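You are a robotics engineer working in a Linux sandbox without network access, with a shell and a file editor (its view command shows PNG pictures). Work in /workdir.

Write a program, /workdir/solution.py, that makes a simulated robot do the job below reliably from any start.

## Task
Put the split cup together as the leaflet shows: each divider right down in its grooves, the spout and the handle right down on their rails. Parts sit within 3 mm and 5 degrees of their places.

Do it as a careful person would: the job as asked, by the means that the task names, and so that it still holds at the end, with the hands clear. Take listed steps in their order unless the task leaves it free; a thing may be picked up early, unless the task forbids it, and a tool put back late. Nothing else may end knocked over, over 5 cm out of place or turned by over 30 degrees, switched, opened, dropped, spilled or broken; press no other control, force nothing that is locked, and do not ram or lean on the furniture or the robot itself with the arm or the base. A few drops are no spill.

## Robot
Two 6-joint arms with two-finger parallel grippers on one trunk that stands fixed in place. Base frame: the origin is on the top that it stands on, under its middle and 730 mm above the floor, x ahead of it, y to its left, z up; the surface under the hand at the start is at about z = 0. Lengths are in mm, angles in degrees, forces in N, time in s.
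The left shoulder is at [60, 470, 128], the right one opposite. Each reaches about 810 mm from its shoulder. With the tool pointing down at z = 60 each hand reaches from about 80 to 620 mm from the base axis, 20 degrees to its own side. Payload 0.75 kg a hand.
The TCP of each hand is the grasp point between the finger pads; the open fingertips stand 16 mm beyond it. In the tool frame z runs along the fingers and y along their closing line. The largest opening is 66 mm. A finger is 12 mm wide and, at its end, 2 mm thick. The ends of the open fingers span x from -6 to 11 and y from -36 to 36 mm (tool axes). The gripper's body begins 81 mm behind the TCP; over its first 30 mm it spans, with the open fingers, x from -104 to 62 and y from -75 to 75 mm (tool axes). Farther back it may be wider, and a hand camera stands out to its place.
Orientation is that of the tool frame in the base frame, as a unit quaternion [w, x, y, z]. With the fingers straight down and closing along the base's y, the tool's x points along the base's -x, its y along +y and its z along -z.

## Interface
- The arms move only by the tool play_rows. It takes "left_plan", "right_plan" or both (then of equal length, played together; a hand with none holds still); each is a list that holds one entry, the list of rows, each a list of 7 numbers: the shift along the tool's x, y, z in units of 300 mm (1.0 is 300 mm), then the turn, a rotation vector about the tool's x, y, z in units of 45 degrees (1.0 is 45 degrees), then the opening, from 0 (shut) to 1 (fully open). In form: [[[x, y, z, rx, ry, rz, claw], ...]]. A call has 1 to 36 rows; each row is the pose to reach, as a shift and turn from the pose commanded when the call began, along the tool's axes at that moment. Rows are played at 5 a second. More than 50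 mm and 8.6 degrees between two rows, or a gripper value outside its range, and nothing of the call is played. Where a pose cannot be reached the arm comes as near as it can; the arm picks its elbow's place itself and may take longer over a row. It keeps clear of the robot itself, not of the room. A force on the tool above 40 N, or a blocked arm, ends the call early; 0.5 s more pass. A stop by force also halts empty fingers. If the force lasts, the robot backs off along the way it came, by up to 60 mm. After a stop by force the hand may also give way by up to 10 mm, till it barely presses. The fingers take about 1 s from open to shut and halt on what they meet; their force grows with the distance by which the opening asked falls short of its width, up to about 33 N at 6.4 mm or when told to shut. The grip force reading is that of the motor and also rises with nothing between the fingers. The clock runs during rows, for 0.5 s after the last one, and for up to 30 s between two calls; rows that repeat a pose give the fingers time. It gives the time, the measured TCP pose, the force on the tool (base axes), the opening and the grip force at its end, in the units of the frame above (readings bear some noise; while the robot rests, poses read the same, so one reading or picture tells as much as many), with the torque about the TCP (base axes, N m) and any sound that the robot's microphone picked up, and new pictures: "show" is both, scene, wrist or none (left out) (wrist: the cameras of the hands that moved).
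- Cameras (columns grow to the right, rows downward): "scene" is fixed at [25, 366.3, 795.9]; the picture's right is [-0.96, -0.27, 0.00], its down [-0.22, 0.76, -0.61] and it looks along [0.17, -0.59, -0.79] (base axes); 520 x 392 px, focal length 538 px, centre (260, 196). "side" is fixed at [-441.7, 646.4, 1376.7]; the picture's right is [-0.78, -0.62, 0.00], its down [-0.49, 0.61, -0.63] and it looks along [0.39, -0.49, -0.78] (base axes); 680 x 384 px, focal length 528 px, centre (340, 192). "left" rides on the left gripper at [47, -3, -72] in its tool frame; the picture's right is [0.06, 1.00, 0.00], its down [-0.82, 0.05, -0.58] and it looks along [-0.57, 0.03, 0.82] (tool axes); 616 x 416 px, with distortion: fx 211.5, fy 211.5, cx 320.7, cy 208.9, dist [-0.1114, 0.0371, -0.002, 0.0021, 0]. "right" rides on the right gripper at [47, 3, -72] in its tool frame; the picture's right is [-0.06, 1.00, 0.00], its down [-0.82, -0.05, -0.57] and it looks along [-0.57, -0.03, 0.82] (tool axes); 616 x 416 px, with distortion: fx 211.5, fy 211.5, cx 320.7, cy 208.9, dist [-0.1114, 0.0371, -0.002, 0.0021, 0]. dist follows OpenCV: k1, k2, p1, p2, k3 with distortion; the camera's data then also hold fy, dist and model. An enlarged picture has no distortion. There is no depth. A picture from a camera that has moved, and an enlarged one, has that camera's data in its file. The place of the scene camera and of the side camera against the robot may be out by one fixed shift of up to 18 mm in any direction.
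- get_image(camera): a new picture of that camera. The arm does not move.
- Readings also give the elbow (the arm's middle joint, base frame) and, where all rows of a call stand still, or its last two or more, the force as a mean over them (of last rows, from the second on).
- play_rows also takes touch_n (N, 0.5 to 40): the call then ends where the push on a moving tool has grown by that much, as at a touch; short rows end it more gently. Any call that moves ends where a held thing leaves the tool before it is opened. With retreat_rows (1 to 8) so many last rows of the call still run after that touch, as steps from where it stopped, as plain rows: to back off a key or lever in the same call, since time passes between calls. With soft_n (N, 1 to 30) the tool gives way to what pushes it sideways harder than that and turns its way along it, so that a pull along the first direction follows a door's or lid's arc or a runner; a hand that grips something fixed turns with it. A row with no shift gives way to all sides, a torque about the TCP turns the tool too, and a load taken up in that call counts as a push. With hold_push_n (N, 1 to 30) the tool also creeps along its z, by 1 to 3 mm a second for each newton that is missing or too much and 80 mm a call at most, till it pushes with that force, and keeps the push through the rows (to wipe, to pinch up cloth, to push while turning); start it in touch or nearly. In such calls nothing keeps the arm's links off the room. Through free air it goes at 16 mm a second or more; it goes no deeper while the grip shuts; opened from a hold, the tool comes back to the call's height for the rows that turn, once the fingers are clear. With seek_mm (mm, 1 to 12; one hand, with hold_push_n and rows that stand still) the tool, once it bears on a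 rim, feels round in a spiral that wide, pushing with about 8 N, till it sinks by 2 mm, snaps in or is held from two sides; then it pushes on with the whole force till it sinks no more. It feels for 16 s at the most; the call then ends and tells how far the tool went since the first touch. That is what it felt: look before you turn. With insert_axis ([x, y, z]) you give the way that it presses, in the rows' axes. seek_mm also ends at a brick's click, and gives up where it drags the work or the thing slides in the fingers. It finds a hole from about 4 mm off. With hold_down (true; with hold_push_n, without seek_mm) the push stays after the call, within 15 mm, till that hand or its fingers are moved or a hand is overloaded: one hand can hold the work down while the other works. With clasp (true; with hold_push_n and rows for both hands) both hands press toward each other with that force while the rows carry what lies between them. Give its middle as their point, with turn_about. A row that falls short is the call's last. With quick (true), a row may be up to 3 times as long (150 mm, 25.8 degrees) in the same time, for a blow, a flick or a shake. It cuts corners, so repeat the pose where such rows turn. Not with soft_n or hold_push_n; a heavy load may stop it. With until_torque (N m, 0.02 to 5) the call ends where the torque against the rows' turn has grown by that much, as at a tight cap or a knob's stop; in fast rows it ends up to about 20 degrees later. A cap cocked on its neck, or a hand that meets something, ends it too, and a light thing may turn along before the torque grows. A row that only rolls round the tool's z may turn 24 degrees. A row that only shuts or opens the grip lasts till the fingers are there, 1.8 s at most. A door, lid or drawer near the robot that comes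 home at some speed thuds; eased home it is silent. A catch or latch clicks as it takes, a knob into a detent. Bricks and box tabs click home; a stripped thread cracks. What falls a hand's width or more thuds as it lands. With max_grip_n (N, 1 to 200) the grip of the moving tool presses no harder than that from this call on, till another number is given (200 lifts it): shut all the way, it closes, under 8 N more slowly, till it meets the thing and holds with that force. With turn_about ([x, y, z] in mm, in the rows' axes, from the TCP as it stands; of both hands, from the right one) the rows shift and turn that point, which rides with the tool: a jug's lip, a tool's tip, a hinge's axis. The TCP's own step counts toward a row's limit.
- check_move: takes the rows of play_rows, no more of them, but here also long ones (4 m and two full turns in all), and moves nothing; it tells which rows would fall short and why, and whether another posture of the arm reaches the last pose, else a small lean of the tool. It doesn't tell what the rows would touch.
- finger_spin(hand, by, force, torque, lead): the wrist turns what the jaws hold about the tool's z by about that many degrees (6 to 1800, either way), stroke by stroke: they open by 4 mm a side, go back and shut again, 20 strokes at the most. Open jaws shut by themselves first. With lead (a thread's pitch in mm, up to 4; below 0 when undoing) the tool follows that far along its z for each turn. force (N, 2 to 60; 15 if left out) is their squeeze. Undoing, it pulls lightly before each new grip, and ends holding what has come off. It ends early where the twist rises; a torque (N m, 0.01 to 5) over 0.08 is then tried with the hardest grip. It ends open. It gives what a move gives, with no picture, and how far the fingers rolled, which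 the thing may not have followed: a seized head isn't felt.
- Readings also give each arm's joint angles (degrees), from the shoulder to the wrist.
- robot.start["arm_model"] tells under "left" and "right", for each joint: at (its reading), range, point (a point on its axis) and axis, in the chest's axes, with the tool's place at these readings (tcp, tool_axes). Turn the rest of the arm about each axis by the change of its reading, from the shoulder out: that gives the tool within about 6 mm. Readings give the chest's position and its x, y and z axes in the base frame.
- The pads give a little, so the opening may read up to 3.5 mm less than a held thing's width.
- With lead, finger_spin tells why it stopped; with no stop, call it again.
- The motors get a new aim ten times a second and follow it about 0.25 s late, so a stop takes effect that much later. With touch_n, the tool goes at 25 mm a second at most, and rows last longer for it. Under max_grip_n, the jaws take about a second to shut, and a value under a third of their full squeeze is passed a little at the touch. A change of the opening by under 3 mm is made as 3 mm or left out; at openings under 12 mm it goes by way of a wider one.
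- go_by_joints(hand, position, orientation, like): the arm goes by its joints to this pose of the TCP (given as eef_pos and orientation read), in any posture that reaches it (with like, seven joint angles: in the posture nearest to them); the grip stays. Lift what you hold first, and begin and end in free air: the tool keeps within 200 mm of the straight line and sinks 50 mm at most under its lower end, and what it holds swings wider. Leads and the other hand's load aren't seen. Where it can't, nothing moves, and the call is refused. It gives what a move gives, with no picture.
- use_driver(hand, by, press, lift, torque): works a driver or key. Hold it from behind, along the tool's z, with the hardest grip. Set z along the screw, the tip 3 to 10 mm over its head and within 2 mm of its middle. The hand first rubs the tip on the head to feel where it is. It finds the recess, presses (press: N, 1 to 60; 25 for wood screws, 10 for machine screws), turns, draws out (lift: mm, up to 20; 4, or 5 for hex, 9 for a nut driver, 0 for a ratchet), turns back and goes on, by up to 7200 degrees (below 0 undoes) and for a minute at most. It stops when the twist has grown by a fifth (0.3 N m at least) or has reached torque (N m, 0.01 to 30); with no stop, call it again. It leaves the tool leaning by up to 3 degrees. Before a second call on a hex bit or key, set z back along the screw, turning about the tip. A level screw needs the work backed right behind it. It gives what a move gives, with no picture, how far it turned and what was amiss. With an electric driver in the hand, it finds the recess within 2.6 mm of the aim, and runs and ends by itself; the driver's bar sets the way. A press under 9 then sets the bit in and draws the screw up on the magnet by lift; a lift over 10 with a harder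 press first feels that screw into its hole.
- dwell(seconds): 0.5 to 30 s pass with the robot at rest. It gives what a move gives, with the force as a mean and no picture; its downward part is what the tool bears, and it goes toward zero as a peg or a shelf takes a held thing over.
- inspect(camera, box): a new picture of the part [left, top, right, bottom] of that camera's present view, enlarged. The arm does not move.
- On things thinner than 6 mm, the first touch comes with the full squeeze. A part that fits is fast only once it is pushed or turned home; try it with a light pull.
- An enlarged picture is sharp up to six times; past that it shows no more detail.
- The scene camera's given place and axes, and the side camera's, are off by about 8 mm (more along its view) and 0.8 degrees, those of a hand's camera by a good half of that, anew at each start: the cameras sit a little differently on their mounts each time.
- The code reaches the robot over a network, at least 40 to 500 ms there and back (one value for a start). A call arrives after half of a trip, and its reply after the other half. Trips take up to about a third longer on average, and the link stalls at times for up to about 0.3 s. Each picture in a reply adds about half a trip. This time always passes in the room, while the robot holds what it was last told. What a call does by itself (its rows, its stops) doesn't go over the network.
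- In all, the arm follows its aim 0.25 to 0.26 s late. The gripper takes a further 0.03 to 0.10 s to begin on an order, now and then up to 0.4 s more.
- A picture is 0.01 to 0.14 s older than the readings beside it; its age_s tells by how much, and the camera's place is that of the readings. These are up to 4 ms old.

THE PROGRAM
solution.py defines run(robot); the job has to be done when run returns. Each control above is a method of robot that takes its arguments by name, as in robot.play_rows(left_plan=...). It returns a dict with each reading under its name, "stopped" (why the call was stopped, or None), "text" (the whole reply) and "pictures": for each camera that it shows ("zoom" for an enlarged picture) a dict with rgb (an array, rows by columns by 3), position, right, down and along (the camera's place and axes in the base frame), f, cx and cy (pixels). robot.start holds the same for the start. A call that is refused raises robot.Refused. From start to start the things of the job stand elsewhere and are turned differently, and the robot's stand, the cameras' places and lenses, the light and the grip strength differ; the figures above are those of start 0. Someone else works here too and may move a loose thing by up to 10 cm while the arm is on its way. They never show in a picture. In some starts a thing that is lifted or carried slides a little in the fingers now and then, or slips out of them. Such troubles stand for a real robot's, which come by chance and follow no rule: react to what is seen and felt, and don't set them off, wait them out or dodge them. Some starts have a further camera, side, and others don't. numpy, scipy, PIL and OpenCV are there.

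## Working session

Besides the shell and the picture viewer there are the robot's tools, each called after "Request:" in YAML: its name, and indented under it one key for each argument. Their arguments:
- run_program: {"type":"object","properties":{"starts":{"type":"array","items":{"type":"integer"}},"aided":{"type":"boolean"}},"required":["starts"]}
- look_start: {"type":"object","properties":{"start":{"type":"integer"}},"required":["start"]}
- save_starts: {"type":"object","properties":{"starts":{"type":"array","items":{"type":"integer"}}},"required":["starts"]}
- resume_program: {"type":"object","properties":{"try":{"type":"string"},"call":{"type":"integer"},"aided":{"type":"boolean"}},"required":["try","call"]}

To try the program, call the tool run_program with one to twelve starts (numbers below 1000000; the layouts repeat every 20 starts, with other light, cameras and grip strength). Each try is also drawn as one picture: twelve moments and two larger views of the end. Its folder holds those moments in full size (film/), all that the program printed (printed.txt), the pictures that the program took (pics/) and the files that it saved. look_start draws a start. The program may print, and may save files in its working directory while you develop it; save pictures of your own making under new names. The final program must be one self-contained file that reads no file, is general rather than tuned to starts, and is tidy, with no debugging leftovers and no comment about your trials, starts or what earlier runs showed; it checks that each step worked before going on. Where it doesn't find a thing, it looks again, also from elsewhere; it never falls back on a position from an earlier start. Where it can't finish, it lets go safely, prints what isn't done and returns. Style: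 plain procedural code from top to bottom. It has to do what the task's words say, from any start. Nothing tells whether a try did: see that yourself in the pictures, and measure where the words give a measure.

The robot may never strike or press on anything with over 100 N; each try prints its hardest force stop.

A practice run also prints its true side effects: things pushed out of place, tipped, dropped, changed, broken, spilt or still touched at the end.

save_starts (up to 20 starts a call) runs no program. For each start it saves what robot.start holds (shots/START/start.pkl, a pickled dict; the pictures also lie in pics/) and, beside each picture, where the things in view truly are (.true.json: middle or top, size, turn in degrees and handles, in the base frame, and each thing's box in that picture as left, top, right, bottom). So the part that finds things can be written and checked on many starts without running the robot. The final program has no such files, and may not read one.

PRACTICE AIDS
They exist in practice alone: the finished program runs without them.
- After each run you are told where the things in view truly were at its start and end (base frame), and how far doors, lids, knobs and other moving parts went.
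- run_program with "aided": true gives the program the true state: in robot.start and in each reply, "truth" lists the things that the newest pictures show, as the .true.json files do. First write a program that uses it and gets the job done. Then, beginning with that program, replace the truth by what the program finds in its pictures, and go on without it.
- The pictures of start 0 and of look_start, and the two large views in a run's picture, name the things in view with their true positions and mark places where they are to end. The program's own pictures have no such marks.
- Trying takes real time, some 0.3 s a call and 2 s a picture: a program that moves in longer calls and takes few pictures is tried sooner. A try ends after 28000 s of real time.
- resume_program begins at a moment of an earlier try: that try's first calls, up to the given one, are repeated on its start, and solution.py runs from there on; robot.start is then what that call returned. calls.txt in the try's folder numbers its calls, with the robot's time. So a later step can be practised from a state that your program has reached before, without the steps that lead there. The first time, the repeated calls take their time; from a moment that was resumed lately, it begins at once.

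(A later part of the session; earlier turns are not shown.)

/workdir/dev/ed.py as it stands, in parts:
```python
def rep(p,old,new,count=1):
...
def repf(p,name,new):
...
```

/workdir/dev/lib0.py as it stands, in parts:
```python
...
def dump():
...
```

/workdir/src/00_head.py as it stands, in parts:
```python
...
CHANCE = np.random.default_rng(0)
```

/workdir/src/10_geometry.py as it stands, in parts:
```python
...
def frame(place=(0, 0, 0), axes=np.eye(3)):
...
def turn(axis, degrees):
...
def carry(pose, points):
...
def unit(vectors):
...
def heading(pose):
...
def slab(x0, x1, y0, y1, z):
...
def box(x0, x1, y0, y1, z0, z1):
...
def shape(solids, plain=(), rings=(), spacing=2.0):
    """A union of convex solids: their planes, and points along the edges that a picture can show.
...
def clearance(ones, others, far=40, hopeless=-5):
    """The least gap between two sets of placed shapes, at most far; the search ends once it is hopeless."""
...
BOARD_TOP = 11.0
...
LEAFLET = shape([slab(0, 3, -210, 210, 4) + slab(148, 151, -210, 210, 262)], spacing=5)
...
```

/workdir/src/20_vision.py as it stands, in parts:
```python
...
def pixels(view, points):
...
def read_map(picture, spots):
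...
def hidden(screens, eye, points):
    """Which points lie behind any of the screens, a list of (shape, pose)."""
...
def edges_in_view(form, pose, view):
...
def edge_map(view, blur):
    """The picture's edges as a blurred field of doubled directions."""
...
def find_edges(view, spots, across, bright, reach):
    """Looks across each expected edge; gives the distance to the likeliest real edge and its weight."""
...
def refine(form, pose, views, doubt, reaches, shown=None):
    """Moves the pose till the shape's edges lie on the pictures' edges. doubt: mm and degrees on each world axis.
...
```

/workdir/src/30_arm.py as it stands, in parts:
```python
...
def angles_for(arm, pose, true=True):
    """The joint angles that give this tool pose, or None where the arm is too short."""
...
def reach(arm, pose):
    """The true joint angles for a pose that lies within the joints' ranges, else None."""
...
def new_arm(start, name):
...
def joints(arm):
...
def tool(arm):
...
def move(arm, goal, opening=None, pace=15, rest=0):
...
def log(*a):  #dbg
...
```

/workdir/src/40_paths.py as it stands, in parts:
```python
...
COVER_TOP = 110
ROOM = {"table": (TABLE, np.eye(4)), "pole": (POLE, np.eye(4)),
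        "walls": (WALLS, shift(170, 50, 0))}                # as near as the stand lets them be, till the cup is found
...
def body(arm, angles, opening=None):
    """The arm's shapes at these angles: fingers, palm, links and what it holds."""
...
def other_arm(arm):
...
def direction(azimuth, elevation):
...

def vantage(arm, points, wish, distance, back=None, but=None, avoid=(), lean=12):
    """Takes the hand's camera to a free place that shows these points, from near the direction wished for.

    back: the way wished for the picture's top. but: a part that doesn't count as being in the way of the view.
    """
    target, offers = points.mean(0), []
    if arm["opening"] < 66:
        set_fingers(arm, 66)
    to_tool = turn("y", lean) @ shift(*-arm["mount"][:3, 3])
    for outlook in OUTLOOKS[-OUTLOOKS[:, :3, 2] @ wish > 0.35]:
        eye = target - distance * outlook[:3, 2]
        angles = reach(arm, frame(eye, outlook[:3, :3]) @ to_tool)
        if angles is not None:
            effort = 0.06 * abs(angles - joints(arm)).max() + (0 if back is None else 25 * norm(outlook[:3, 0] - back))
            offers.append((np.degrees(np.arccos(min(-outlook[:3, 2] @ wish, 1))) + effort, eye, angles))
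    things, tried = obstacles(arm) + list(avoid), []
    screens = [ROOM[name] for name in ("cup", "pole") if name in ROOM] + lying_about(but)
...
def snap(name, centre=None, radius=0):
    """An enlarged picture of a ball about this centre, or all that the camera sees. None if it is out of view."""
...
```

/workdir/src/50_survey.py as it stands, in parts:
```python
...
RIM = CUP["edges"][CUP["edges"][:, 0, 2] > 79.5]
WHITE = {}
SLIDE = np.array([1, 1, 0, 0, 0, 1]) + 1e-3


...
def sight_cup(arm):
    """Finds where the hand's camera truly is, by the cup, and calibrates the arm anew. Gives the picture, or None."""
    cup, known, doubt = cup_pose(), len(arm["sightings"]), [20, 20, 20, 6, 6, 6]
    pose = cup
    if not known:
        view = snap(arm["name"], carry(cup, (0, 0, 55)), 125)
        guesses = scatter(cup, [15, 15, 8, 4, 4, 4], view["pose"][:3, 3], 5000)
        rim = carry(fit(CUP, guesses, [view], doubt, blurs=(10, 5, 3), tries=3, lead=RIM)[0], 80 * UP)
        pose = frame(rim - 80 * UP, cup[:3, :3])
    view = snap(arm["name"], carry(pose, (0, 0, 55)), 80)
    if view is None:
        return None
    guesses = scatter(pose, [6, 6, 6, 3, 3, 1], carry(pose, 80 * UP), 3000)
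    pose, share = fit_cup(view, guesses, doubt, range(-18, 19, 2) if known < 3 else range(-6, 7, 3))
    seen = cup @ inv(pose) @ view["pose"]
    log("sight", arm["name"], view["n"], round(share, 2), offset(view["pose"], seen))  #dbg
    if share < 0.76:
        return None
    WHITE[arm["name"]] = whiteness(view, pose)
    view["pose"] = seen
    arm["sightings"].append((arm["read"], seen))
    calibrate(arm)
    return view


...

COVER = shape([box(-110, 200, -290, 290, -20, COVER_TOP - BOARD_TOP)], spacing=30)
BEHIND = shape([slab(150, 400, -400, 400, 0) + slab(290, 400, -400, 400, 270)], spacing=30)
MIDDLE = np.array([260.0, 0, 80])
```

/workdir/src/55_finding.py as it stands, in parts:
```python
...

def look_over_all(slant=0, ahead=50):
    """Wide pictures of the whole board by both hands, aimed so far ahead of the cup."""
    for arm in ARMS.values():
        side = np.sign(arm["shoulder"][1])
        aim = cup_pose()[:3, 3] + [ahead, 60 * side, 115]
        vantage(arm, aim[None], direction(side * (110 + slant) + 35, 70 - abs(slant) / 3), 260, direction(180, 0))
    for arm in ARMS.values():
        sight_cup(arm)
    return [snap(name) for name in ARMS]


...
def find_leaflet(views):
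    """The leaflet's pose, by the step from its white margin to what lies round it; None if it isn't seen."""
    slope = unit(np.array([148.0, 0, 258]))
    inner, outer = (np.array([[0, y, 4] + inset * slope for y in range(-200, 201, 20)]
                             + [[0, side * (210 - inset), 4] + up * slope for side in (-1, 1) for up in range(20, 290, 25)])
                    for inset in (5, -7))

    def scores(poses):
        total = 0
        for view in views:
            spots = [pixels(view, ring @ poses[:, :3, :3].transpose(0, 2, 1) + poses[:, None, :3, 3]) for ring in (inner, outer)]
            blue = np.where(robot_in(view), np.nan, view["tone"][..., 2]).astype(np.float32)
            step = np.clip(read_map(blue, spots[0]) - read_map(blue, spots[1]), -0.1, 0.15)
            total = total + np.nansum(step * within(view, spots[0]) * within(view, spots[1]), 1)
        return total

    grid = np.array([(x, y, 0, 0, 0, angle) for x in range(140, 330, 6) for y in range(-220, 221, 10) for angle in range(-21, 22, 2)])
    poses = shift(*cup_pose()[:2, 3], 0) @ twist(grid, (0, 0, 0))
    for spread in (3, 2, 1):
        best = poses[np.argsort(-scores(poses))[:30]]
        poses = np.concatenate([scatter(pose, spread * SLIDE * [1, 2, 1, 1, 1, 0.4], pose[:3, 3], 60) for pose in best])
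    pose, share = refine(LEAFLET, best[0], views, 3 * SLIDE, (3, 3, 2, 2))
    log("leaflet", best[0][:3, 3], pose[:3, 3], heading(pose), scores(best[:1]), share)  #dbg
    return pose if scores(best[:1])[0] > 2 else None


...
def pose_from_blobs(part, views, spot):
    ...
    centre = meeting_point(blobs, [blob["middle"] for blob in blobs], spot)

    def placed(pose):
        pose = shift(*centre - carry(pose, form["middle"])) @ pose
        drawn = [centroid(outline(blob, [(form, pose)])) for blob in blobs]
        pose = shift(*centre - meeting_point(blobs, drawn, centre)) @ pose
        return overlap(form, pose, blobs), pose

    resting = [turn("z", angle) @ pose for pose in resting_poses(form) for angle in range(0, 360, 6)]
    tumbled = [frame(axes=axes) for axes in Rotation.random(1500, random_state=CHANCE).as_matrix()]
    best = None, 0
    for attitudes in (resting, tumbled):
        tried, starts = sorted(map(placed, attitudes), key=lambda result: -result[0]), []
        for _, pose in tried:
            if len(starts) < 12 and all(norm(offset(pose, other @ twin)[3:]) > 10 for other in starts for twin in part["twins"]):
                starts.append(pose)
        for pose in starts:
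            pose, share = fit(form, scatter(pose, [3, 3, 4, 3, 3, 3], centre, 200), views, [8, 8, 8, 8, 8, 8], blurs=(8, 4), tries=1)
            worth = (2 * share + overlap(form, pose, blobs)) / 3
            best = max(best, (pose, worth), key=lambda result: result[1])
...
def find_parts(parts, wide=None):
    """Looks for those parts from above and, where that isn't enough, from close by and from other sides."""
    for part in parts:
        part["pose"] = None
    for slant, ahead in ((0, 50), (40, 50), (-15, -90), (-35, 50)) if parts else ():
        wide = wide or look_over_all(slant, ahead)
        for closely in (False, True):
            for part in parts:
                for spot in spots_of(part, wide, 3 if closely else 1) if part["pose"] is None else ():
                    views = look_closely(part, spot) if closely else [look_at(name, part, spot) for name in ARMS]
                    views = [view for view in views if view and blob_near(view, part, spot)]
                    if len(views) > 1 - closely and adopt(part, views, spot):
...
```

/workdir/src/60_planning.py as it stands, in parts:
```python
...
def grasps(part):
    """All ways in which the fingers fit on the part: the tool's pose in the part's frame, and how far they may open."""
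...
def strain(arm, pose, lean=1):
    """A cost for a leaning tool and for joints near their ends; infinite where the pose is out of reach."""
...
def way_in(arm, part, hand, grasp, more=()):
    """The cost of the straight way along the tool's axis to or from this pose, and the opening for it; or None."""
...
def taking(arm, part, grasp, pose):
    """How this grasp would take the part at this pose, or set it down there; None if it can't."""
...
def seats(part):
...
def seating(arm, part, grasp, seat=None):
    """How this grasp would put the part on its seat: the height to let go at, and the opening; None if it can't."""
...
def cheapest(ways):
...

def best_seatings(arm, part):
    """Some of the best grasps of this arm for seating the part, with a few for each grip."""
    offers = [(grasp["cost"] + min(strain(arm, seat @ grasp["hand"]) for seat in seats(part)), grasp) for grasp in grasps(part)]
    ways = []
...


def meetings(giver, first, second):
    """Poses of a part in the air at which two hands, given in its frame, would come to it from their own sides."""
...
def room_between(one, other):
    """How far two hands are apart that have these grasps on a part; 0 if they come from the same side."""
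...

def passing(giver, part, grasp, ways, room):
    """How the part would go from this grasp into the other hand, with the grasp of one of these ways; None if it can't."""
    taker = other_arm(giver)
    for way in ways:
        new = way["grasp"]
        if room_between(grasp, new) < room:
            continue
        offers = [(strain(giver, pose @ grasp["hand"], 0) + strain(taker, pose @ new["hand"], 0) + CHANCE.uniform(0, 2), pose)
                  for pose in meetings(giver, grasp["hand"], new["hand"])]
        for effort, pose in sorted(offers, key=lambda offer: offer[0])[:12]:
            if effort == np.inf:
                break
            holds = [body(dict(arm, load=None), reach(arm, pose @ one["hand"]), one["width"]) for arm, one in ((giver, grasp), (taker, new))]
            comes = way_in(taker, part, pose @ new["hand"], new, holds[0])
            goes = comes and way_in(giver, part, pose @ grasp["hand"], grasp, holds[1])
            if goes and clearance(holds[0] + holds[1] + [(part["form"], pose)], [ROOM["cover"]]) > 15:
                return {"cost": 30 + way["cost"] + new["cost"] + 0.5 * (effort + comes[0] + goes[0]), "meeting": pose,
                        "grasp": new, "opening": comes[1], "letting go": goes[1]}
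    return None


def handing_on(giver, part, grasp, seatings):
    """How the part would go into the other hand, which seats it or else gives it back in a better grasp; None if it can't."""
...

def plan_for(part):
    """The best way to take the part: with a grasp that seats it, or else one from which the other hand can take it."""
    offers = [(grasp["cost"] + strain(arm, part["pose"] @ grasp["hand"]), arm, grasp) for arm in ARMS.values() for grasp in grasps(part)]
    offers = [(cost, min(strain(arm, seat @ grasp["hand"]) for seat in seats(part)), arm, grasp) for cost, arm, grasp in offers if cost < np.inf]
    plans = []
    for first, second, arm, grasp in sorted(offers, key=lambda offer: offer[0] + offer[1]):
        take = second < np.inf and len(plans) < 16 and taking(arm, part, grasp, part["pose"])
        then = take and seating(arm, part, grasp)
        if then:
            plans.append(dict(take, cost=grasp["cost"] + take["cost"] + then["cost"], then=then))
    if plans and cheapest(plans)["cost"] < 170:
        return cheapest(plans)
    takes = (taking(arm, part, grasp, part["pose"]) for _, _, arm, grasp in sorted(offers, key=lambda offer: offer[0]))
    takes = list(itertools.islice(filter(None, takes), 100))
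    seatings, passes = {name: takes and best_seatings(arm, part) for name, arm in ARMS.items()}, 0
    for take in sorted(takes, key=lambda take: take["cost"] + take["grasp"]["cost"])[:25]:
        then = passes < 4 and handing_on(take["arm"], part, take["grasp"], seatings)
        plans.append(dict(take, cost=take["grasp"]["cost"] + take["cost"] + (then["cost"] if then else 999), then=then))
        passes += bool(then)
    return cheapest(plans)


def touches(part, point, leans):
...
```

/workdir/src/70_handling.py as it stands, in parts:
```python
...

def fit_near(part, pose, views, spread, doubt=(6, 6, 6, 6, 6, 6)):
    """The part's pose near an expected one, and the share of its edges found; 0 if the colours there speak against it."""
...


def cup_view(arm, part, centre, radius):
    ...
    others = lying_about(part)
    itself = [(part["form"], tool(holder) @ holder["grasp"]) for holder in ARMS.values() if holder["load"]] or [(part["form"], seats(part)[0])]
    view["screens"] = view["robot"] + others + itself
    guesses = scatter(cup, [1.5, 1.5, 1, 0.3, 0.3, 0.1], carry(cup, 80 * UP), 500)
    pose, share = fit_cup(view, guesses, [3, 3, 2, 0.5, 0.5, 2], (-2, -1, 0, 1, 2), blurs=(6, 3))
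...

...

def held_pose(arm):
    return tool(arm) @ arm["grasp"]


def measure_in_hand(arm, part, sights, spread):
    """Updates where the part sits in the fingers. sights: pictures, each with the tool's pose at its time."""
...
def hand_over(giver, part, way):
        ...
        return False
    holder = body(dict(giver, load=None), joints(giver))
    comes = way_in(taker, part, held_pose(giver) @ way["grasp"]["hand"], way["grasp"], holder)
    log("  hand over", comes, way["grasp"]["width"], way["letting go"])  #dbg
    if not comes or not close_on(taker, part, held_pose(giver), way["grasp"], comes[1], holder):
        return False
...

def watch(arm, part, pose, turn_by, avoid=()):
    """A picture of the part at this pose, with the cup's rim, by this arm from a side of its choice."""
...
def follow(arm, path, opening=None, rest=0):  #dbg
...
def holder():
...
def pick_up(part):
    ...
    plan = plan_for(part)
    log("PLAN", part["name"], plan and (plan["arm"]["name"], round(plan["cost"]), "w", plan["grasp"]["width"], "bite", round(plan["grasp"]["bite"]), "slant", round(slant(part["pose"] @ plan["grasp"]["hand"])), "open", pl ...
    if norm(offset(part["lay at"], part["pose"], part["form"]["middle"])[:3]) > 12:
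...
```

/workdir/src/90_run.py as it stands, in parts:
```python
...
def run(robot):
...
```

```bash
cd /workdir && cat src/20_vision.py src/30_arm.py; cat build.py
```

```text
# ---------------------------------------------------------------- fitting shapes to pictures

def view_of(picture, pose):
    """A picture without distortion, taken from this pose."""
    tone = cv2.GaussianBlur(np.log(picture["rgb"].astype(np.float32) + 20), (0, 0), 0.8)
    return {"rgb": picture["rgb"], "tone": tone, "f": picture["f"], "pose": pose, "play": 0.5, "maps": {}, "screens": [],
            "centre": np.array([picture["cx"], picture["cy"]]) - 0.5}


def pixels(view, points):
    local = (points - view["pose"][:3, 3]) @ view["pose"][:3, :3]
    return local[..., :2] / np.maximum(local[..., 2:], 1) * view["f"] + view["centre"]


def within(view, spots):
    return ((spots > 3) & (spots < np.array(view["rgb"].shape[1::-1]) - 4)).all(-1)


def read_map(picture, spots):
    spots = np.clip(spots, -9, 9999).astype(np.float32)
    return cv2.remap(picture, spots[..., 0], spots[..., 1], cv2.INTER_LINEAR)


def hidden(screens, eye, points):
    """Which points lie behind any of the screens, a list of (shape, pose)."""
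    covered = np.zeros(len(points), bool)
    for form, pose in screens:
        back = inv(pose)
        start, planes = carry(back, eye), form["planes"]
        rays = carry(back, points) - start
        slopes = (rays @ planes[..., :3].reshape(-1, 3).T).reshape(len(rays), *planes.shape[:2]) + 1e-9
        cuts = -(planes[..., :3] @ start + planes[..., 3] + 0.02) / slopes
        enter, leave = np.where(slopes < 0, cuts, 0).max(2), np.where(slopes > 0, cuts, 1).min(2)
        covered |= ((enter < leave) & (enter < 1 - 0.5 / norm(rays, axis=1, keepdims=True))).any(1)
    return covered


def edges_in_view(form, pose, view):
    edges = form["edges"]
    eye = view["pose"][:3, 3]
    towards = unit(carry(inv(pose), eye) - edges[:, 0])
    edges = edges[((towards[:, None] * edges[:, 2:4]).sum(2).max(1) > 0.02) & (abs((towards * edges[:, 1]).sum(1)) < 0.97)]
    return edges[~hidden([(form, pose)] + view["screens"], eye, carry(pose, edges[:, 0]))]


def edge_map(view, blur):
    """The picture's edges as a blurred field of doubled directions."""
    if blur not in view["maps"]:
        dx, dy = (cv2.Sobel(view["tone"], -1, *order) / 8 for order in ((1, 0), (0, 1)))
        xx, yy, xy = (dx * dx).mean(2), (dy * dy).mean(2), (dx * dy).mean(2)
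        field = np.dstack([yy - xx, -2 * xy]) / (xx + yy + 0.03 ** 2)[..., None]
        view["maps"][blur] = cv2.GaussianBlur(field, (0, 0), blur)
    return view["maps"][blur]


def edge_scores(edges, poses, view, blur):
    """For many poses at once: how well these edges lie on edges of the picture."""
    edges = edges[::len(edges) // 150 + 1]
    axes = poses[:, :3, :3].transpose(0, 2, 1)
    points = edges[:, 0] @ axes + poses[:, None, :3, 3]
    spots = pixels(view, points)
    run = unit(pixels(view, points + edges[:, 1] @ axes) - spots)
    field = read_map(edge_map(view, blur), spots)
    return (field[..., 0] * (run[..., 0] ** 2 - run[..., 1] ** 2) + 2 * field[..., 1] * run[..., 0] * run[..., 1]).mean(1)


def find_edges(view, spots, across, bright, reach):
    """Looks across each expected edge; gives the distance to the likeliest real edge and its weight."""
    steps = np.arange(-reach - 2, reach + 3)
    line = spots[:, None] + steps[:, None] * across[:, None]
    profile = sum(read_map(view["tone"], line + k * across[:, None, ::-1] * [1, -1]) for k in (-2, 0, 2)) / 3
    slope = (profile[:, 2:] - profile[:, :-2]) / 2
    size = np.sqrt((slope ** 2).mean(2))
    before, here, after = size[:, :-2], size[:, 1:-1], size[:, 2:]
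    peak = (here >= before) & (here > after) & (here > 0.012) & (slope[:, 1:-1].sum(2) * bright[:, None] >= 0)
    distance = steps[2:-2] + peak * 0.5 * (before - after) / np.minimum(before - 2 * here + after, -1e-9)
    best = np.arange(len(spots)), (peak * np.minimum(here, 0.1) ** 0.7 * np.exp(-1.4 * (distance / reach) ** 2)).argmax(1)
    return distance[best], np.minimum(here[best] / 0.05, 1) * peak[best]


def refine(form, pose, views, doubt, reaches, shown=None):
    """Moves the pose till the shape's edges lie on the pictures' edges. doubt: mm and degrees on each world axis.

    Where there are several pictures, each camera's aim may be out by its play, in degrees.
    Gives the pose and the share of the expected edge points that were found.
    """
    shown = shown or [edges_in_view(form, pose, view) for view in views]
    plays = [np.radians(view["play"] if len(views) > 1 else 1e-3) * view["f"] for view in views]
    start, aims, found, expected = pose, np.zeros(2 * len(views)), 0, 0
    for reach in reaches:
        centre = carry(pose, form["middle"])
        stiffness = np.diag(1 / np.square(np.r_[doubt, np.repeat(plays, 2) / 3]))
        pull = stiffness @ np.r_[offset(pose, start, form["middle"]), -aims]
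        found = expected = 0
        for view, edges, own in zip(views, shown, np.eye(len(aims)).reshape(len(views), 2, -1)):
            edges = edges[within(view, pixels(view, carry(pose, edges[:, 0])))]
            if len(edges) == 0:
                continue
            points = carry(pose, edges[:, 0])
            spots = pixels(view, points)
            across = unit(pixels(view, points + 0.1 * edges[:, 1] @ pose[:3, :3].T) - spots)[:, ::-1] * [-1, 1]
            slope = np.stack([((pixels(view, points + 0.01 * axis) - spots) * across).sum(1) * 100 for axis in np.eye(3)], 1)
            bright = (slope * (edges[:, 4] @ pose[:3, :3].T)).sum(1)
            distance, weight = find_edges(view, spots + own @ aims, across, bright, reach)
            found, expected = found + ((abs(distance) < 1.2) & (weight > 0)).sum(), expected + len(edges)
            rows = np.c_[slope, np.radians(np.cross(points - centre, slope)), across @ own]
            weighted = rows.T * weight / (1 + (4 * distance / reach) ** 2)
            stiffness, pull = stiffness + weighted @ rows, pull + weighted @ distance
        step = np.linalg.solve(stiffness, pull)
        pose, aims = twist(step[:6], centre) @ pose, aims + step[6:]
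    return pose, found / max(expected, 40)


def scatter(pose, doubt, centre, count):
    steps = CHANCE.normal(size=(count, 6)) * doubt
    steps[0] = 0
    return twist(steps, centre) @ pose


def fit(form, guesses, views, doubt, blurs=(4, 2), tries=8, lead=None):
    """The best pose near some guesses of like turn: they are sifted, bred and refined. lead: the edges to sift by."""
    shown = [edges_in_view(form, guesses[0], view) for view in views]
    sift = [(edges if lead is None else lead, view) for edges, view in zip(shown, views) if len(edges)]
    if not sift:
        return guesses[0], 0
    middle = sift[0][0][:, 0].mean(0)
    size = norm(sift[0][0][:, 0] - middle, axis=1).mean()
    per_pixel = min(norm(view["pose"][:3, 3] - carry(guesses[0], middle)) / view["f"] for view in views)
    poses = guesses
    for blur in np.repeat(blurs, 2):
        scores = sum(edge_scores(edges, poses, view, blur) for edges, view in sift)
        step = np.minimum(doubt, 0.6 * blur * per_pixel * np.repeat([1, np.degrees(1 / size)], 3))
        best = poses[np.argsort(-scores)[:40]]
        poses = np.concatenate([scatter(pose, step, carry(pose, middle), 20) for pose in best])
    starts = [guesses[0]] + list(best[::len(best) // tries + 1])
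    pose = max((refine(form, pose, views, doubt, (8, 6, 5, 4, 3), shown) for pose in starts), key=lambda result: result[1])[0]
    return refine(form, pose, views, doubt, (8, 6, 5, 4, 3, 3, 3))


# ---------------------------------------------------------------- the arms

LOW = np.array([-125, -32, 14, -110, 16, -168])
HIGH = np.array([125, 76, 135, 110, 120, 168])
SAG = np.array([0, 0.16, 0.15, 0.9, 0.5, 0])                 # degrees a joint gives for each N m
STICK = np.array([0.23, 0.55, 0.35, 0.12, 0.1, 0.2])         # degrees a joint trails its order


def chain(arm, angles, true=True):
    """The frames of the six joints and of the tool."""
    pose, frames = frame(arm["shoulder"] + true * arm["errors"][6:9]), []
    for axis, angle, length in zip("zyyzyz", angles, arm["links"]):
        frames.append(pose @ turn(axis, angle))
        pose = frames[-1] @ shift(0, 0, length)
    return frames + [pose]


def angles_for(arm, pose, true=True):
    """The joint angles that give this tool pose, or None where the arm is too short."""
    upper, fore, hand = arm["links"][[1, 2, 5]]
    wrist = carry(pose, (0, 0, -hand)) - arm["shoulder"] - true * arm["errors"][6:9]
    cosine = (wrist @ wrist - upper ** 2 - fore ** 2) / (2 * upper * fore)
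    if abs(cosine) >= 1:
        return None
    bend = np.arccos(cosine)
    lean = np.arctan2(norm(wrist[:2]), wrist[2]) - np.arctan2(fore * np.sin(bend), upper + fore * cosine)
    waist, lean, bend = np.degrees([np.arctan2(wrist[1], wrist[0]), lean, bend])
    rest = (turn("z", waist) @ turn("y", lean + bend))[:3, :3].T @ pose[:3, :3]
    roll, pitch, spin = np.arctan2(rest[1, 2], rest[0, 2]), np.arccos(min(rest[2, 2], 1)), np.arctan2(rest[2, 1], -rest[2, 0])
    return np.r_[waist, lean, bend, np.degrees([roll, pitch, spin])]


def leeway(arm, angles):
    """How many degrees the joints are from the ends of their ranges."""
    return min((angles - arm["errors"][:6] - LOW).min(), (HIGH - angles + arm["errors"][:6]).min())


def reach(arm, pose):
    """The true joint angles for a pose that lies within the joints' ranges, else None."""
    angles = angles_for(arm, pose)
    return angles if angles is not None and leeway(arm, angles) > 0 else None


def jacobian(frames, point):
    """How a point and the tool move for one degree of each joint."""
    axes = np.array([pose[:3, "xyz".index(axis)] for pose, axis in zip(frames, "zyyzyz")])
    levers = point - np.array([pose[:3, 3] for pose in frames[:6]])
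    return np.c_[np.radians(np.cross(axes, levers)), axes].T


def sag(arm, angles):
    """How far the joints sink under the arm's weight."""
    frames = chain(arm, angles, False)
    masses = ((1, 0.8, carry(frames[1], (0, 0, 150))), (2, 0.8, carry(frames[2], (0, 0, 150))),
              (5, 0.85, carry(frames[6], (-15, 0, -115))))
    return SAG * sum(np.degrees(jacobian(frames, place)[2]) * -9.81e-3 * mass * (np.arange(6) <= joint)
                     for joint, mass, place in masses)


def read_pose(reply, name):
    return frame(reply[name + "_eef_pos"], Rotation.from_quat(np.roll(reply[name + "_orientation"], -1)).as_matrix())


def take_readings(reply):
    """Joint angles of both arms, sharpened by the finer reading of the tool's place."""
    for arm in ARMS.values():
        name = arm["name"]
        side = -1 if name == "left" else 1
        angles = np.array(reply[name + "_joint angles"])[[0, 1, 3, 4, 5, 6]] * [side, 1, 1, side, 1, side] + [0, 11.3, -11.3, 0, 0, 0]
        frames = chain(arm, angles, False)
        rows = jacobian(frames, frames[6][:3, 3])[:3]
        arm["read"] = angles + rows.T @ np.linalg.solve(rows @ rows.T + 4 * np.eye(3), reply[name + "_eef_pos"] - frames[6][:3, 3])
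        arm["width"] = reply[name + "_gripper_width"]
        arm["force"] = np.array(reply[name + "_contact_force"])


def new_arm(start, name):
    points = np.array(start["arm_model"][name]["point"] + [start["arm_model"][name]["tcp"]])
    links = np.array([0, norm(points[3] - points[1]), norm(points[5] - points[3]), 0, 0, norm(points[7] - points[5])])
    return {"name": name, "shoulder": points[1] + start["chest position"], "links": links, "errors": np.zeros(15),
            "mount": inv(read_pose(start, name)) @ camera_pose(start["pictures"][name]), "sightings": [],
            "bias": np.zeros(6), "stick": STICK.copy(), "opening": 66.0, "load": None, "stopped": None}


def joints(arm):
    return arm["read"] + arm["errors"][:6]


def tool(arm):
    return chain(arm, joints(arm))[6]


def eye_in_tool(arm):
    return arm["mount"] @ twist(arm["errors"][9:], (0, 0, 0))


def follow(arm, path, opening=None, rest=0):
    """Plays a path of true joint angles, ordering ahead by the joints' sag and friction. False if it was stopped."""
    arm["opening"] = arm["opening"] if opening is None else float(np.clip(opening, 0, 66))
    before = last = arm["read"]
    slack = arm["order"] - before + sag(arm, before)
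    way, orders = np.zeros(6), []
    for angles in np.array(path) - arm["errors"][:6]:
        moving = abs(angles - last) > 0.02
        way = np.where(moving, np.sign(angles - last), way)
        slack = np.where(moving, arm["bias"] + way * arm["stick"], slack)
        last = np.where(moving, angles, last)
        order, earlier = last - sag(arm, last) + slack, orders[-1] if orders else arm["order"]
        step = offset(chain(arm, earlier, False)[6], chain(arm, order, False)[6])
        orders.extend(np.linspace(earlier, order, 2 + int(max(norm(step[:3]) / 45, norm(step[3:]) / 8)))[1:])
    orders += orders[-1:] * rest
    for first in range(0, len(orders), 36):
        back = inv(chain(arm, arm["order"], False)[6])
        rows = [[*(offset(np.eye(4), back @ chain(arm, order, False)[6]) / [300, 300, 300, 45, 45, 45]).tolist(),
                 arm["opening"] / 66] for order in orders[first:first + 36]]
        try:
            reply = ROBOT["is"].play_rows(**{arm["name"] + "_plan": [rows]})
        except ROBOT["is"].Refused as refusal:
            log("REFUSED", refusal)  #dbg
            arm["stopped"] = str(refusal)
            return False
        take_readings(reply)
        arm["order"] = orders[first:first + 36][-1]
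        MOVES.append((arm["name"], reply["t"], arm["order"], arm["read"], way, sag(arm, arm["read"]), arm["force"], arm["width"], last))  #dbg
        arm["stopped"] = reply["stopped"]
        if reply["stopped"] or "out of reach" in reply["text"]:
            log("STOPPED", reply["stopped"], [l for l in reply["text"].split("\n") if len(l) > 70])  #dbg
            arm["order"] = arm["read"] - sag(arm, arm["read"]) + arm["bias"]
            return False
    way = way * ((arm["read"] - before) * way > 0.08)
    surprise = np.clip((last - arm["read"]) * abs(way), -0.4, 0.4)
    arm["bias"] = np.clip(arm["bias"] + 0.2 * surprise, -STICK, STICK)
    arm["stick"] = np.clip(arm["stick"] + 0.1 * way * surprise, 0.5 * STICK, 1.5 * STICK)
    return True


def eased(start, end, count):
    return [start + (end - start) * (1 - np.cos(np.pi * k / count)) / 2 for k in range(1, count + 1)]


def swing(arm, start, end):
    """A path that is straight in the joints."""
    length = norm(chain(arm, end)[6][:3, 3] - chain(arm, start)[6][:3, 3])
    return eased(start, end, 2 + int(max(length / 25, abs(end - start).max() / 5)))


def line(arm, start, end, pace=15):
    """A path that is straight for the tool, or None where some of it is out of reach."""
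    step = offset(start, end)
    count = 1 + int(max(norm(step[:3]) / pace, norm(step[3:]) / 4) * np.pi / 2)
    path = [angles_for(arm, twist(part, start[:3, 3]) @ start) for part in eased(0 * step, step, count)]
    if any(angles is None for angles in path) or abs(np.diff(path, axis=0)).max(initial=0) > 40:
        return None
    return path


def move(arm, goal, opening=None, pace=15, rest=0):
    path = line(arm, tool(arm), goal, pace)
    return path is not None and follow(arm, path, opening, rest)


def set_fingers(arm, opening):
    rows = 2 + int(abs(opening - arm["width"]) / 13)
    return follow(arm, [joints(arm)] * rows, opening)


def settle(arm, goal, point=(0, 0, 0), near=0.5, tries=14):
    """Small steps till a point of the tool is over its goal. The joints stick and jump, so it may take several."""
    weights = np.array([1, 1, 0.4, 1.5, 1.5, 1.0])
    for count in range(tries):
        frames, allowed = chain(arm, joints(arm)), near * (1 + count / 10)
        error = offset(frames[6], goal, point)
        if norm(error[:2]) < allowed and abs(error[2]) < 0.9 + allowed and norm(error[3:]) < 0.4 + 0.6 * allowed:
            log("    settled", count, error)  #dbg
            return True
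        rows, step = jacobian(frames, carry(frames[6], point)) * weights[:, None], np.ones(6)
        for least in (0, np.array([0.08, 0.12, 0.15, 0.04, 0.04, 0.15])):
            free = rows * (abs(step) > least)
            step = np.linalg.solve(free.T @ free + 0.05 * np.eye(6), free.T @ (error * weights))
        if not follow(arm, [joints(arm) + step * (1 if abs(step).max() > 0.6 else 0.75)] * 2):
            break
    log("    not settled", error)  #dbg
    return False


def calibrate(arm):
    """Joint offsets, the base's shift and the camera's mount, from the places where the camera was found to be."""
    def misfit(errors):
        trial = dict(arm, errors=errors)
        gaps = [offset(chain(trial, read + errors[:6])[6] @ eye_in_tool(trial), seen) for read, seen in arm["sightings"]]
        gaps = np.array(gaps) / [0.5, 0.5, 0.5, 0.15, 0.15, 0.15]
        return np.r_[np.ravel(gaps / (1 + (gaps ** 2).sum(1, keepdims=True) / 40) ** 0.25), errors / ERROR_SIZES]

    arm["errors"] = least_squares(misfit, arm["errors"], max_nfev=12).x


ERROR_SIZES = np.array([1.2, 1.2, 1.5, 2.5, 3, 3, 25, 25, 8, 3, 3, 5, 0.5, 0.5, 0.5])
ARMS, ROBOT = {}, {}


def camera_pose(picture):
    return frame(picture["position"], Rotation.from_matrix(np.c_[picture["right"], picture["down"], picture["along"]]).as_matrix())


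MOVES, PICS, FITS = [], [], []  #dbg
def log(*a):  #dbg
    np.set_printoptions(precision=2, suppress=True, linewidth=200)  #dbg
    with open("log.txt", "a") as f: print(" ".join(" ".join(map(str, a)).replace("np.float64", "").split())[:260] if "Traceback" not in str(a[0]) else a[0], file=f)  #dbg
import glob,sys,re
s=''.join(open(f).read() for f in sorted(glob.glob('/workdir/src/*.py')))
if 'final' in sys.argv:
    s=''.join(l for l in s.splitlines(True) if not l.rstrip().endswith('#dbg'))
    s=re.sub(r'\n{4,}','\n\n\n',s).rstrip()+'\n'
open('/workdir/solution.py','w').write(s); compile(s,'s','exec'); print(len(s.splitlines()),'lines')
```

```bash
cd /workdir && cat > dev/lint.py <<'E'
import ast,re,collections,builtins
s=open('solution.py').read(); T=ast.parse(s)
tops={}
for n in T.body:
    if isinstance(n,ast.FunctionDef): tops[n.name]=n
    elif isinstance(n,ast.Assign):
        for t in n.targets:
            for x in ast.walk(t):
                if isinstance(x,ast.Name): tops[x.id]=n
    elif isinstance(n,(ast.Import,ast.ImportFrom)):
        for a in n.names: tops[a.asname or a.name]=n
loads=collections.Counter(x.id for x in ast.walk(T) if isinstance(x,ast.Name) and isinstance(x.ctx,ast.Load))
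print('unused tops',[k for k in tops if not loads[k]])
for f in T.body:
    if isinstance(f,ast.FunctionDef):
        st={x.id for x in ast.walk(f) if isinstance(x,ast.Name) and isinstance(x.ctx,ast.Store)}|{x.arg for x in ast.walk(f) if isinstance(x,ast.arg)}|{x.name for x in ast.walk(f) if isinstance(x,(ast.FunctionDef,ast.ExceptHandler)) and x is not f and x.name}
        ld={x.id for x in ast.walk(f) if isinstance(x,ast.Name) and isinstance(x.ctx,ast.Load)}
        un=st-ld-{'_'}; sh=st&set(tops); ud=ld-st-set(tops)-set(dir(builtins))
        if un or sh or ud: print(f.name,'unused',un or '','shadows',sh or '','undefined',ud or '')
        # default arguments never given
        a=f.args; names=[x.arg for x in a.args]
        for i in range(len(names)-len(a.defaults),len(names)):
            calls=[c for c in ast.walk(T) if isinstance(c,ast.Call) and isinstance(c.func,ast.Name) and c.func.id==f.name]
            if not any(len(c.args)>i or any(k.arg==names[i] for k in c.keywords) or any(isinstance(x,ast.Starred) for x in c.args) for c in calls): print(f.name,'default never given',names[i])
keys=collections.Counter(x.slice.value for x in ast.walk(T) if isinstance(x,ast.Subscript) and isinstance(x.ctx,ast.Load) and isinstance(x.slice,ast.Constant) and isinstance(x.slice.value,str))
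sets={x.slice.value for x in ast.walk(T) if isinstance(x,ast.Subscript) and isinstance(x.ctx,ast.Store) and isinstance(x.slice,ast.Constant) and isinstance(x.slice.value,str)}|{k.value for x in ast.walk(T) if isinstance(x,ast.Dict) for k in x.keys if isinstance(k,ast.Constant) and isinstance(k.value,str)}|{k.arg for x in ast.walk(T) if isinstance(x,ast.Call) and isinstance(x.func,ast.Name) and x.func.id=='dict' for k in x.keywords}
print('keys never read',sorted(k for k in sets if k and not keys[k]))
L=s.splitlines(); print('lines',len(L),{w:sum(len(l)>w for l in L) for w in (120,130,140)})
print('no docstring',[f.name for f in T.body if isinstance(f,ast.FunctionDef) and not ast.get_docstring(f) and f.end_lineno-f.lineno>4])
E
python build.py final && python dev/lint.py
```

```text
1849 lines
unused tops []
edge_scores unused  shadows {'run'} undefined 
find_edges unused  shadows {'line', 'reach'} undefined 
refine unused  shadows {'reach'} undefined 
angles_for default never given true
move default never given opening
vantage default never given lean
look_over_all unused  shadows {'slant'} undefined 
find_leaflet unused {'share'} shadows  undefined 
pose_from_blobs unused  shadows {'resting'} undefined 
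find_parts unused  shadows {'slant'} undefined 
passing unused  shadows {'holds'} undefined 
plan_for unused {'first'} shadows {'take'} undefined 
cup_view unused  shadows {'holder'} undefined 
hand_over unused  shadows {'holder'} undefined 
keys never read ['blue', 'force', 'handle', 'red', 'spout', 'teal', 'then', 'walls', 'x', 'y', 'yellow', 'z']
lines 1849 {120: 91, 130: 34, 140: 9}
no docstring ['turn', 'new_divider', 'edges_in_view', 'new_arm', 'run']
```

```bash
cd /workdir && cp -r src src_bak_019 && cat > dev/e_1.py <<'E'
exec(open('dev/ed.py').read())
rep('20','''    run = unit(pixels(view, points + edges[:, 1] @ axes) - spots)
    field = read_map(edge_map(view, blur), spots)
    return (field[..., 0] * (run[..., 0] ** 2 - run[..., 1] ** 2) + 2 * field[..., 1] * run[..., 0] * run[..., 1]).mean(1)''',
'''    dx, dy = np.moveaxis(unit(pixels(view, points + edges[:, 1] @ axes) - spots), -1, 0)
    field = read_map(edge_map(view, blur), spots)
    return (field[..., 0] * (dx ** 2 - dy ** 2) + 2 * field[..., 1] * dx * dy).mean(1)''')
rep('20','def find_edges(view, spots, across, bright, reach):','def find_edges(view, spots, across, bright, span):')
rep('20','''np.arange(-reach - 2, reach + 3)
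    line = spots''','''np.arange(-span - 2, span + 3)
    probes = spots''')
rep('20','read_map(view["tone"], line + k','read_map(view["tone"], probes + k')
rep('20','''    best = np.arange(len(spots)), (peak * np.minimum(here, 0.1) ** 0.7 * np.exp(-1.4 * (distance / reach) ** 2)).argmax(1)''',
'''    merit = peak * np.minimum(here, 0.1) ** 0.7 * np.exp(-1.4 * (distance / span) ** 2)
    best = np.arange(len(spots)), merit.argmax(1)''')
rep('20','def refine(form, pose, views, doubt, reaches, shown=None):','def refine(form, pose, views, doubt, spans, shown=None):')
rep('20','''    Where there are several pictures''','''    spans: how many pixels to search across an edge, round by round.
    Where there are several pictures''')
rep('20','for reach in reaches:','for span in spans:')
rep('20','across, bright, reach)\n            found','across, bright, span)\n            found')
rep('20','(4 * distance / reach)','(4 * distance / span)')
rep('20','''def edges_in_view(form, pose, view):
''','''def edges_in_view(form, pose, view):
    """The edge points of a placed shape that face the camera and aren't hidden."""
''')
rep('30','''def angles_for(arm, pose, true=True):
    """The joint angles''','''def angles_for(arm, pose):
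    """The true joint angles''')
rep('30','''arm["shoulder"] - true * arm["errors"][6:9]
    cosine''','''arm["shoulder"] - arm["errors"][6:9]
    cosine''')
rep('30','''    """The frames of the six joints and of the tool."""''','''    """The frames of the six joints and of the tool: as calibrated or, if not true, as the robot reckons them."""''')
rep('30','def move(arm, goal, opening=None, pace=15, rest=0):','def move(arm, goal, pace=15, rest=0):')
rep('30','follow(arm, path, opening, rest)\n\n\ndef set_f','follow(arm, path, rest=rest)\n\n\ndef set_f')
rep('30','''ERROR_SIZES = np.array([1.2, 1.2, 1.5, 2.5, 3, 3, 25, 25, 8, 3, 3, 5, 0.5, 0.5, 0.5])
ARMS, ROBOT = {}, {}


def camera_pose(picture):
    return frame(picture["position"], Rotation.from_matrix(np.c_[picture["right"], picture["down"], picture["along"]]).as_matrix())


''','')
rep('30','''# degrees a joint trails its order
''','''# degrees a joint trails its order
# The likely size of what the calibration finds: six joint offsets, the base's shift, the camera's shift and turn.
ERROR_SIZES = np.array([1.2, 1.2, 1.5, 2.5, 3, 3, 25, 25, 8, 3, 3, 5, 0.5, 0.5, 0.5])
ARMS, ROBOT = {}, {}
''')
rep('30','''def take_readings(reply):''','''def camera_pose(picture):
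    axes = np.c_[picture["right"], picture["down"], picture["along"]]
    return frame(picture["position"], Rotation.from_matrix(axes).as_matrix())


def take_readings(reply):''')
rep('30','''"_contact_force"])
''','''"_contact_force"])  #dbg
''')
rep('30','''def new_arm(start, name):
''','''def new_arm(start, name):
    """An arm's measures and state. Later it also has its last order and reading, and the grasp on its load."""
''')
rep('30','''        angles = np.array(reply[name + "_joint angles"])[[0, 1, 3, 4, 5, 6]] * [side, 1, 1, side, 1, side] + [0, 11.3, -11.3, 0, 0, 0]
''','''        angles = np.array(reply[name + "_joint angles"])[[0, 1, 3, 4, 5, 6]]
        angles = angles * [side, 1, 1, side, 1, side] + [0, 11.3, -11.3, 0, 0, 0]
''')
rep('30','''        arm["read"] = angles + rows.T @ np.linalg.solve(rows @ rows.T + 4 * np.eye(3), reply[name + "_eef_pos"] - frames[6][:3, 3])
''','''        miss = reply[name + "_eef_pos"] - frames[6][:3, 3]
        arm["read"] = angles + rows.T @ np.linalg.solve(rows @ rows.T + 4 * np.eye(3), miss)
''')
rep('40','avoid=(), lean=12):','avoid=()):')
rep('40','turn("y", lean) @','turn("y", 12) @')
rep('50','''

COVER = shape([box(-110, 200, -290, 290, -20, COVER_TOP - BOARD_TOP)], spacing=30)
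BEHIND = shape([slab(150, 400, -400, 400, 0) + slab(290, 400, -400, 400, 270)], spacing=30)
MIDDLE = np.array([260.0, 0, 80])
''','')
rep('50','''WHITE = {}
SLIDE = np.array([1, 1, 0, 0, 0, 1]) + 1e-3
''','''COVER = shape([box(-110, 200, -290, 290, -20, COVER_TOP - BOARD_TOP)], spacing=30)
BEHIND = shape([slab(150, 400, -400, 400, 0) + slab(290, 400, -400, 400, 270)], spacing=30)
MIDDLE = np.array([260.0, 0, 80])                            # of the space that both hands reach
SLIDE = np.array([1, 1, 0, 0, 0, 1]) + 1e-3                  # the ways in which a thing on the table can move
WHITE = {}                                                   # the cup's colour in each hand's camera
''')
rep('50','''        view = snap(arm["name"], carry(cup, (0, 0, 55)), 125)
''','''        view = snap(arm["name"], carry(cup, (0, 0, 55)), 125) or snap(arm["name"])
''')
rep('55','def look_over_all(slant=0, ahead=50):','def look_over_all(turn_by=0, ahead=50):')
rep('55','direction(side * (110 + slant) + 35, 70 - abs(slant) / 3), 260, direction(180, 0))','wish, 260, direction(180, 0))')
rep('55','''        vantage(arm, aim[None], wish''','''        wish = direction(side * (110 + turn_by) + 35, 70 - abs(turn_by) / 3)
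        vantage(arm, aim[None], wish''')
rep('55','''for slant, ahead in ((0''','''for turn_by, ahead in ((0''')
rep('55','look_over_all(slant, ahead)','look_over_all(turn_by, ahead)')
rep('55','''    pose, share = refine(LEAFLET, best[0], views, 3 * SLIDE, (3, 3, 2, 2))
    log("leaflet", best[0][:3, 3], pose[:3, 3], heading(pose), scores(best[:1]), share)  #dbg''','''    pose = refine(LEAFLET, best[0], views, 3 * SLIDE, (3, 3, 2, 2))[0]
    log("leaflet", best[0][:3, 3], pose[:3, 3], heading(pose), scores(best[:1]))  #dbg''')
rep('55','    resting = [turn','    lying = [turn')
rep('55','in (resting, tumbled)','in (lying, tumbled)')
repf('60','passing','''def passing(giver, part, grasp, ways, room):
    """How the part would go from this grasp into the other hand, with the grasp of one of these ways; or None."""
    taker = other_arm(giver)
    for way in ways:
        new = way["grasp"]
        if room_between(grasp, new) < room:
            continue
        offers = [(strain(giver, pose @ grasp["hand"], 0) + strain(taker, pose @ new["hand"], 0) + CHANCE.uniform(0, 2), pose)
                  for pose in meetings(giver, grasp["hand"], new["hand"])]
        for effort, pose in sorted(offers, key=lambda offer: offer[0])[:12]:
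            if effort == np.inf:
                break
            giving, taking_over = (body(dict(arm, load=None), reach(arm, pose @ one["hand"]), one["width"])
                                   for arm, one in ((giver, grasp), (taker, new)))
            comes = way_in(taker, part, pose @ new["hand"], new, giving)
            goes = comes and way_in(giver, part, pose @ grasp["hand"], grasp, taking_over)
            if goes and clearance(giving + taking_over + [(part["form"], pose)], [ROOM["cover"]]) > 15:
                return {"cost": 30 + way["cost"] + new["cost"] + 0.5 * (effort + comes[0] + goes[0]), "meeting": pose,
                        "grasp": new, "opening": comes[1], "letting go": goes[1]}
    return None
''')
repf('60','plan_for','''def plan_for(part):
    """The best way to take the part: with a grasp that seats it, or else one that the other hand can take over."""
    offers = [(grasp["cost"] + strain(arm, part["pose"] @ grasp["hand"]), arm, grasp)
              for arm in ARMS.values() for grasp in grasps(part)]
    offers = sorted((offer for offer in offers if offer[0] < np.inf), key=lambda offer: offer[0])
    through = [(cost + strain_at_seat(arm, part, grasp), arm, grasp) for cost, arm, grasp in offers]
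    plans = []
    for cost, arm, grasp in sorted(through, key=lambda offer: offer[0]):
        way = cost < np.inf and len(plans) < 16 and taking(arm, part, grasp, part["pose"])
        then = way and seating(arm, part, grasp)
        if then:
            plans.append(dict(way, cost=grasp["cost"] + way["cost"] + then["cost"]))
    if plans and cheapest(plans)["cost"] < 170:
        return cheapest(plans)
    ways = list(itertools.islice(filter(None, (taking(arm, part, grasp, part["pose"]) for _, arm, grasp in offers)), 100))
    seatings, passes = {name: ways and best_seatings(arm, part) for name, arm in ARMS.items()}, 0
    for way in sorted(ways, key=lambda way: way["cost"] + way["grasp"]["cost"])[:25]:
        then = passes < 4 and handing_on(way["arm"], part, way["grasp"], seatings)
        plans.append(dict(way, cost=way["grasp"]["cost"] + way["cost"] + (then["cost"] if then else 999)))
        passes += bool(then)
    return cheapest(plans)
''')
rep('60','''def best_seatings(arm, part):''','''def strain_at_seat(arm, part, grasp):
    return min(strain(arm, seat @ grasp["hand"]) for seat in seats(part))


def best_seatings(arm, part):''')
rep('60','''min(strain(arm, seat @ grasp["hand"]) for seat in seats(part)), grasp) for grasp in grasps(part)]''','''strain_at_seat(arm, part, grasp), grasp) for grasp in grasps(part)]''')
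rep('70',''', plan["then"] and list(plan["then"])[1])''',')')
rep('70','''    itself = [(part["form"], tool(holder) @ holder["grasp"]) for holder in ARMS.values() if holder["load"]] or [(part["form"], seats(part)[0])]
    view["screens"] = view["robot"] + others + itself
''','''    view["screens"] = view["robot"] + others + [(part["form"], held_pose(holder()) if holder() else seats(part)[0])]
''')
rep('70','''    holder = body(dict(giver, load=None), joints(giver))''','''    giving = body(dict(giver, load=None), joints(giver))''')
rep('70','way["grasp"], holder)','way["grasp"], giving)')
rep('70','comes[1], holder)','comes[1], giving)')
E
python dev/e_1.py; grep -n "def holder" -A2 src/*; grep -n "holder" src/* | cut -c1-140; python build.py final && python dev/lint.py
```

```text
src/70_handling.py:375:def holder():
src/70_handling.py-376-    return next((arm for arm in ARMS.values() if arm["load"]), None)
src/70_handling.py-377-
src/70_handling.py:28:    view["screens"] = view["robot"] + others + [(part["form"], held_pose(holder()) if holder() else seats(part)[0])]
src/70_handling.py:375:def holder():
src/70_handling.py:401:        arm = holder()
1858 lines
unused tops ['run']
keys never read ['blue', 'handle', 'red', 'spout', 'teal', 'walls', 'x', 'y', 'yellow', 'z']
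lines 1858 {120: 81, 130: 27, 140: 6}
no docstring ['turn', 'new_divider', 'run']
```

```bash
cd /workdir && cat > dev/e_1.py <<'E'
exec(open('dev/ed.py').read())
rep('70','''def holder():
    return next((arm for arm in ARMS.values() if arm["load"]), None)


''','')
rep('70','''def held_pose(arm):
    return tool(arm) @ arm["grasp"]


''','')
rep('70','''def fit_near(''','''def holder():
    return next((arm for arm in ARMS.values() if arm["load"]), None)


def held_pose(arm):
    return tool(arm) @ arm["grasp"]


def fit_near(''')
E
python dev/e_1.py
cat > dev/wrap.py <<'E'
import glob,io,tokenize,ast
W=120
def one(s):
    L=s.splitlines(True); stack=[]; cands={}; prev=None
    for t in tokenize.generate_tokens(io.StringIO(s).readline):
        r,c=t.start
        if t.type in (tokenize.NL,tokenize.COMMENT,tokenize.NEWLINE,tokenize.INDENT,tokenize.DEDENT): continue
        if stack and prev and prev.end[0]==r and len(L[r-1].rstrip())>W and not L[r-1].rstrip().endswith('#dbg'):
            w={'for':0,'if':1,'and':1,'or':1,'else':3,'+':4,'@':7,'*':8}.get(t.string) if t.string not in '+*@' or prev.end[1]<c and prev.string!=',' else None
            if prev.string==',' and not stack[-1][2]: w=2
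            if w is not None:
                ind=stack[-1][1]+1; rest=len(L[r-1].rstrip())-c
                if prev.end[1]<=W and ind+rest<=W and c-ind>8: cands.setdefault(r,[]).append((len(stack)*10+w-c/200,c,ind))
        if t.string=='for' and stack: stack[-1][2]=True
        if t.type==tokenize.OP and t.string in '([{': stack.append([r,c,False])
        if t.type==tokenize.OP and t.string in ')]}': stack.pop()
        prev=t
    if not cands: return None
    r=min(cands); _,c,ind=min(cands[r]); l=L[r-1]
    L[r-1]=l[:c].rstrip()+'\n'+' '*ind+l[c:]
    return ''.join(L)
for f in sorted(glob.glob('src/*.py')):
    s=s0=open(f).read()
    while (n:=one(s)): s=n
    assert ast.dump(ast.parse(s))==ast.dump(ast.parse(s0)); open(f,'w').write(s)
    for i,l in enumerate(s.splitlines()):
        if len(l)>W and not l.endswith('#dbg'): print(f[4:6],l)
E
cp -r src /tmp/src_prewrap; python dev/wrap.py
```

```text
40     """Goes to these joint angles through free air. The miss at the end shows how far the kept order has drifted from the real one."""
50     """Enters the cup, its board and the walls. Till the leaflet is found, the hands stay out of the space behind the board."""
55     """Tries the part's outline in many attitudes on the patches of its colour, then fits its edges. Gives (pose, worth)."""
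55     if "divider" in part["name"] and pose[2, 2] > 0.98 and lowest < BOARD_TOP + 6 and norm(middle[:2] - cup_pose()[:2, 3]) > 60:
60     """How the part would go into the other hand, which seats it or else gives it back in a better grasp; None if it can't."""
60     """How the part would be let go in this attitude, so high over the most open place on the board; None if it can't."""
60     """The part's pose after it was pulled so far; one that leant on something lies flat then. None if it can't get there."""
60     """Strokes (cost, start, motion) with the fingertips on top of the part; the cheap ones end where it can be taken."""
70     """The part's pose near an expected one, and the share of its edges found; 0 if the colours there speak against it."""
70     """Feels down with the shut fingertips, from so far above this pose, till the arm gives by firmly mm; then pulls sideways."""
```

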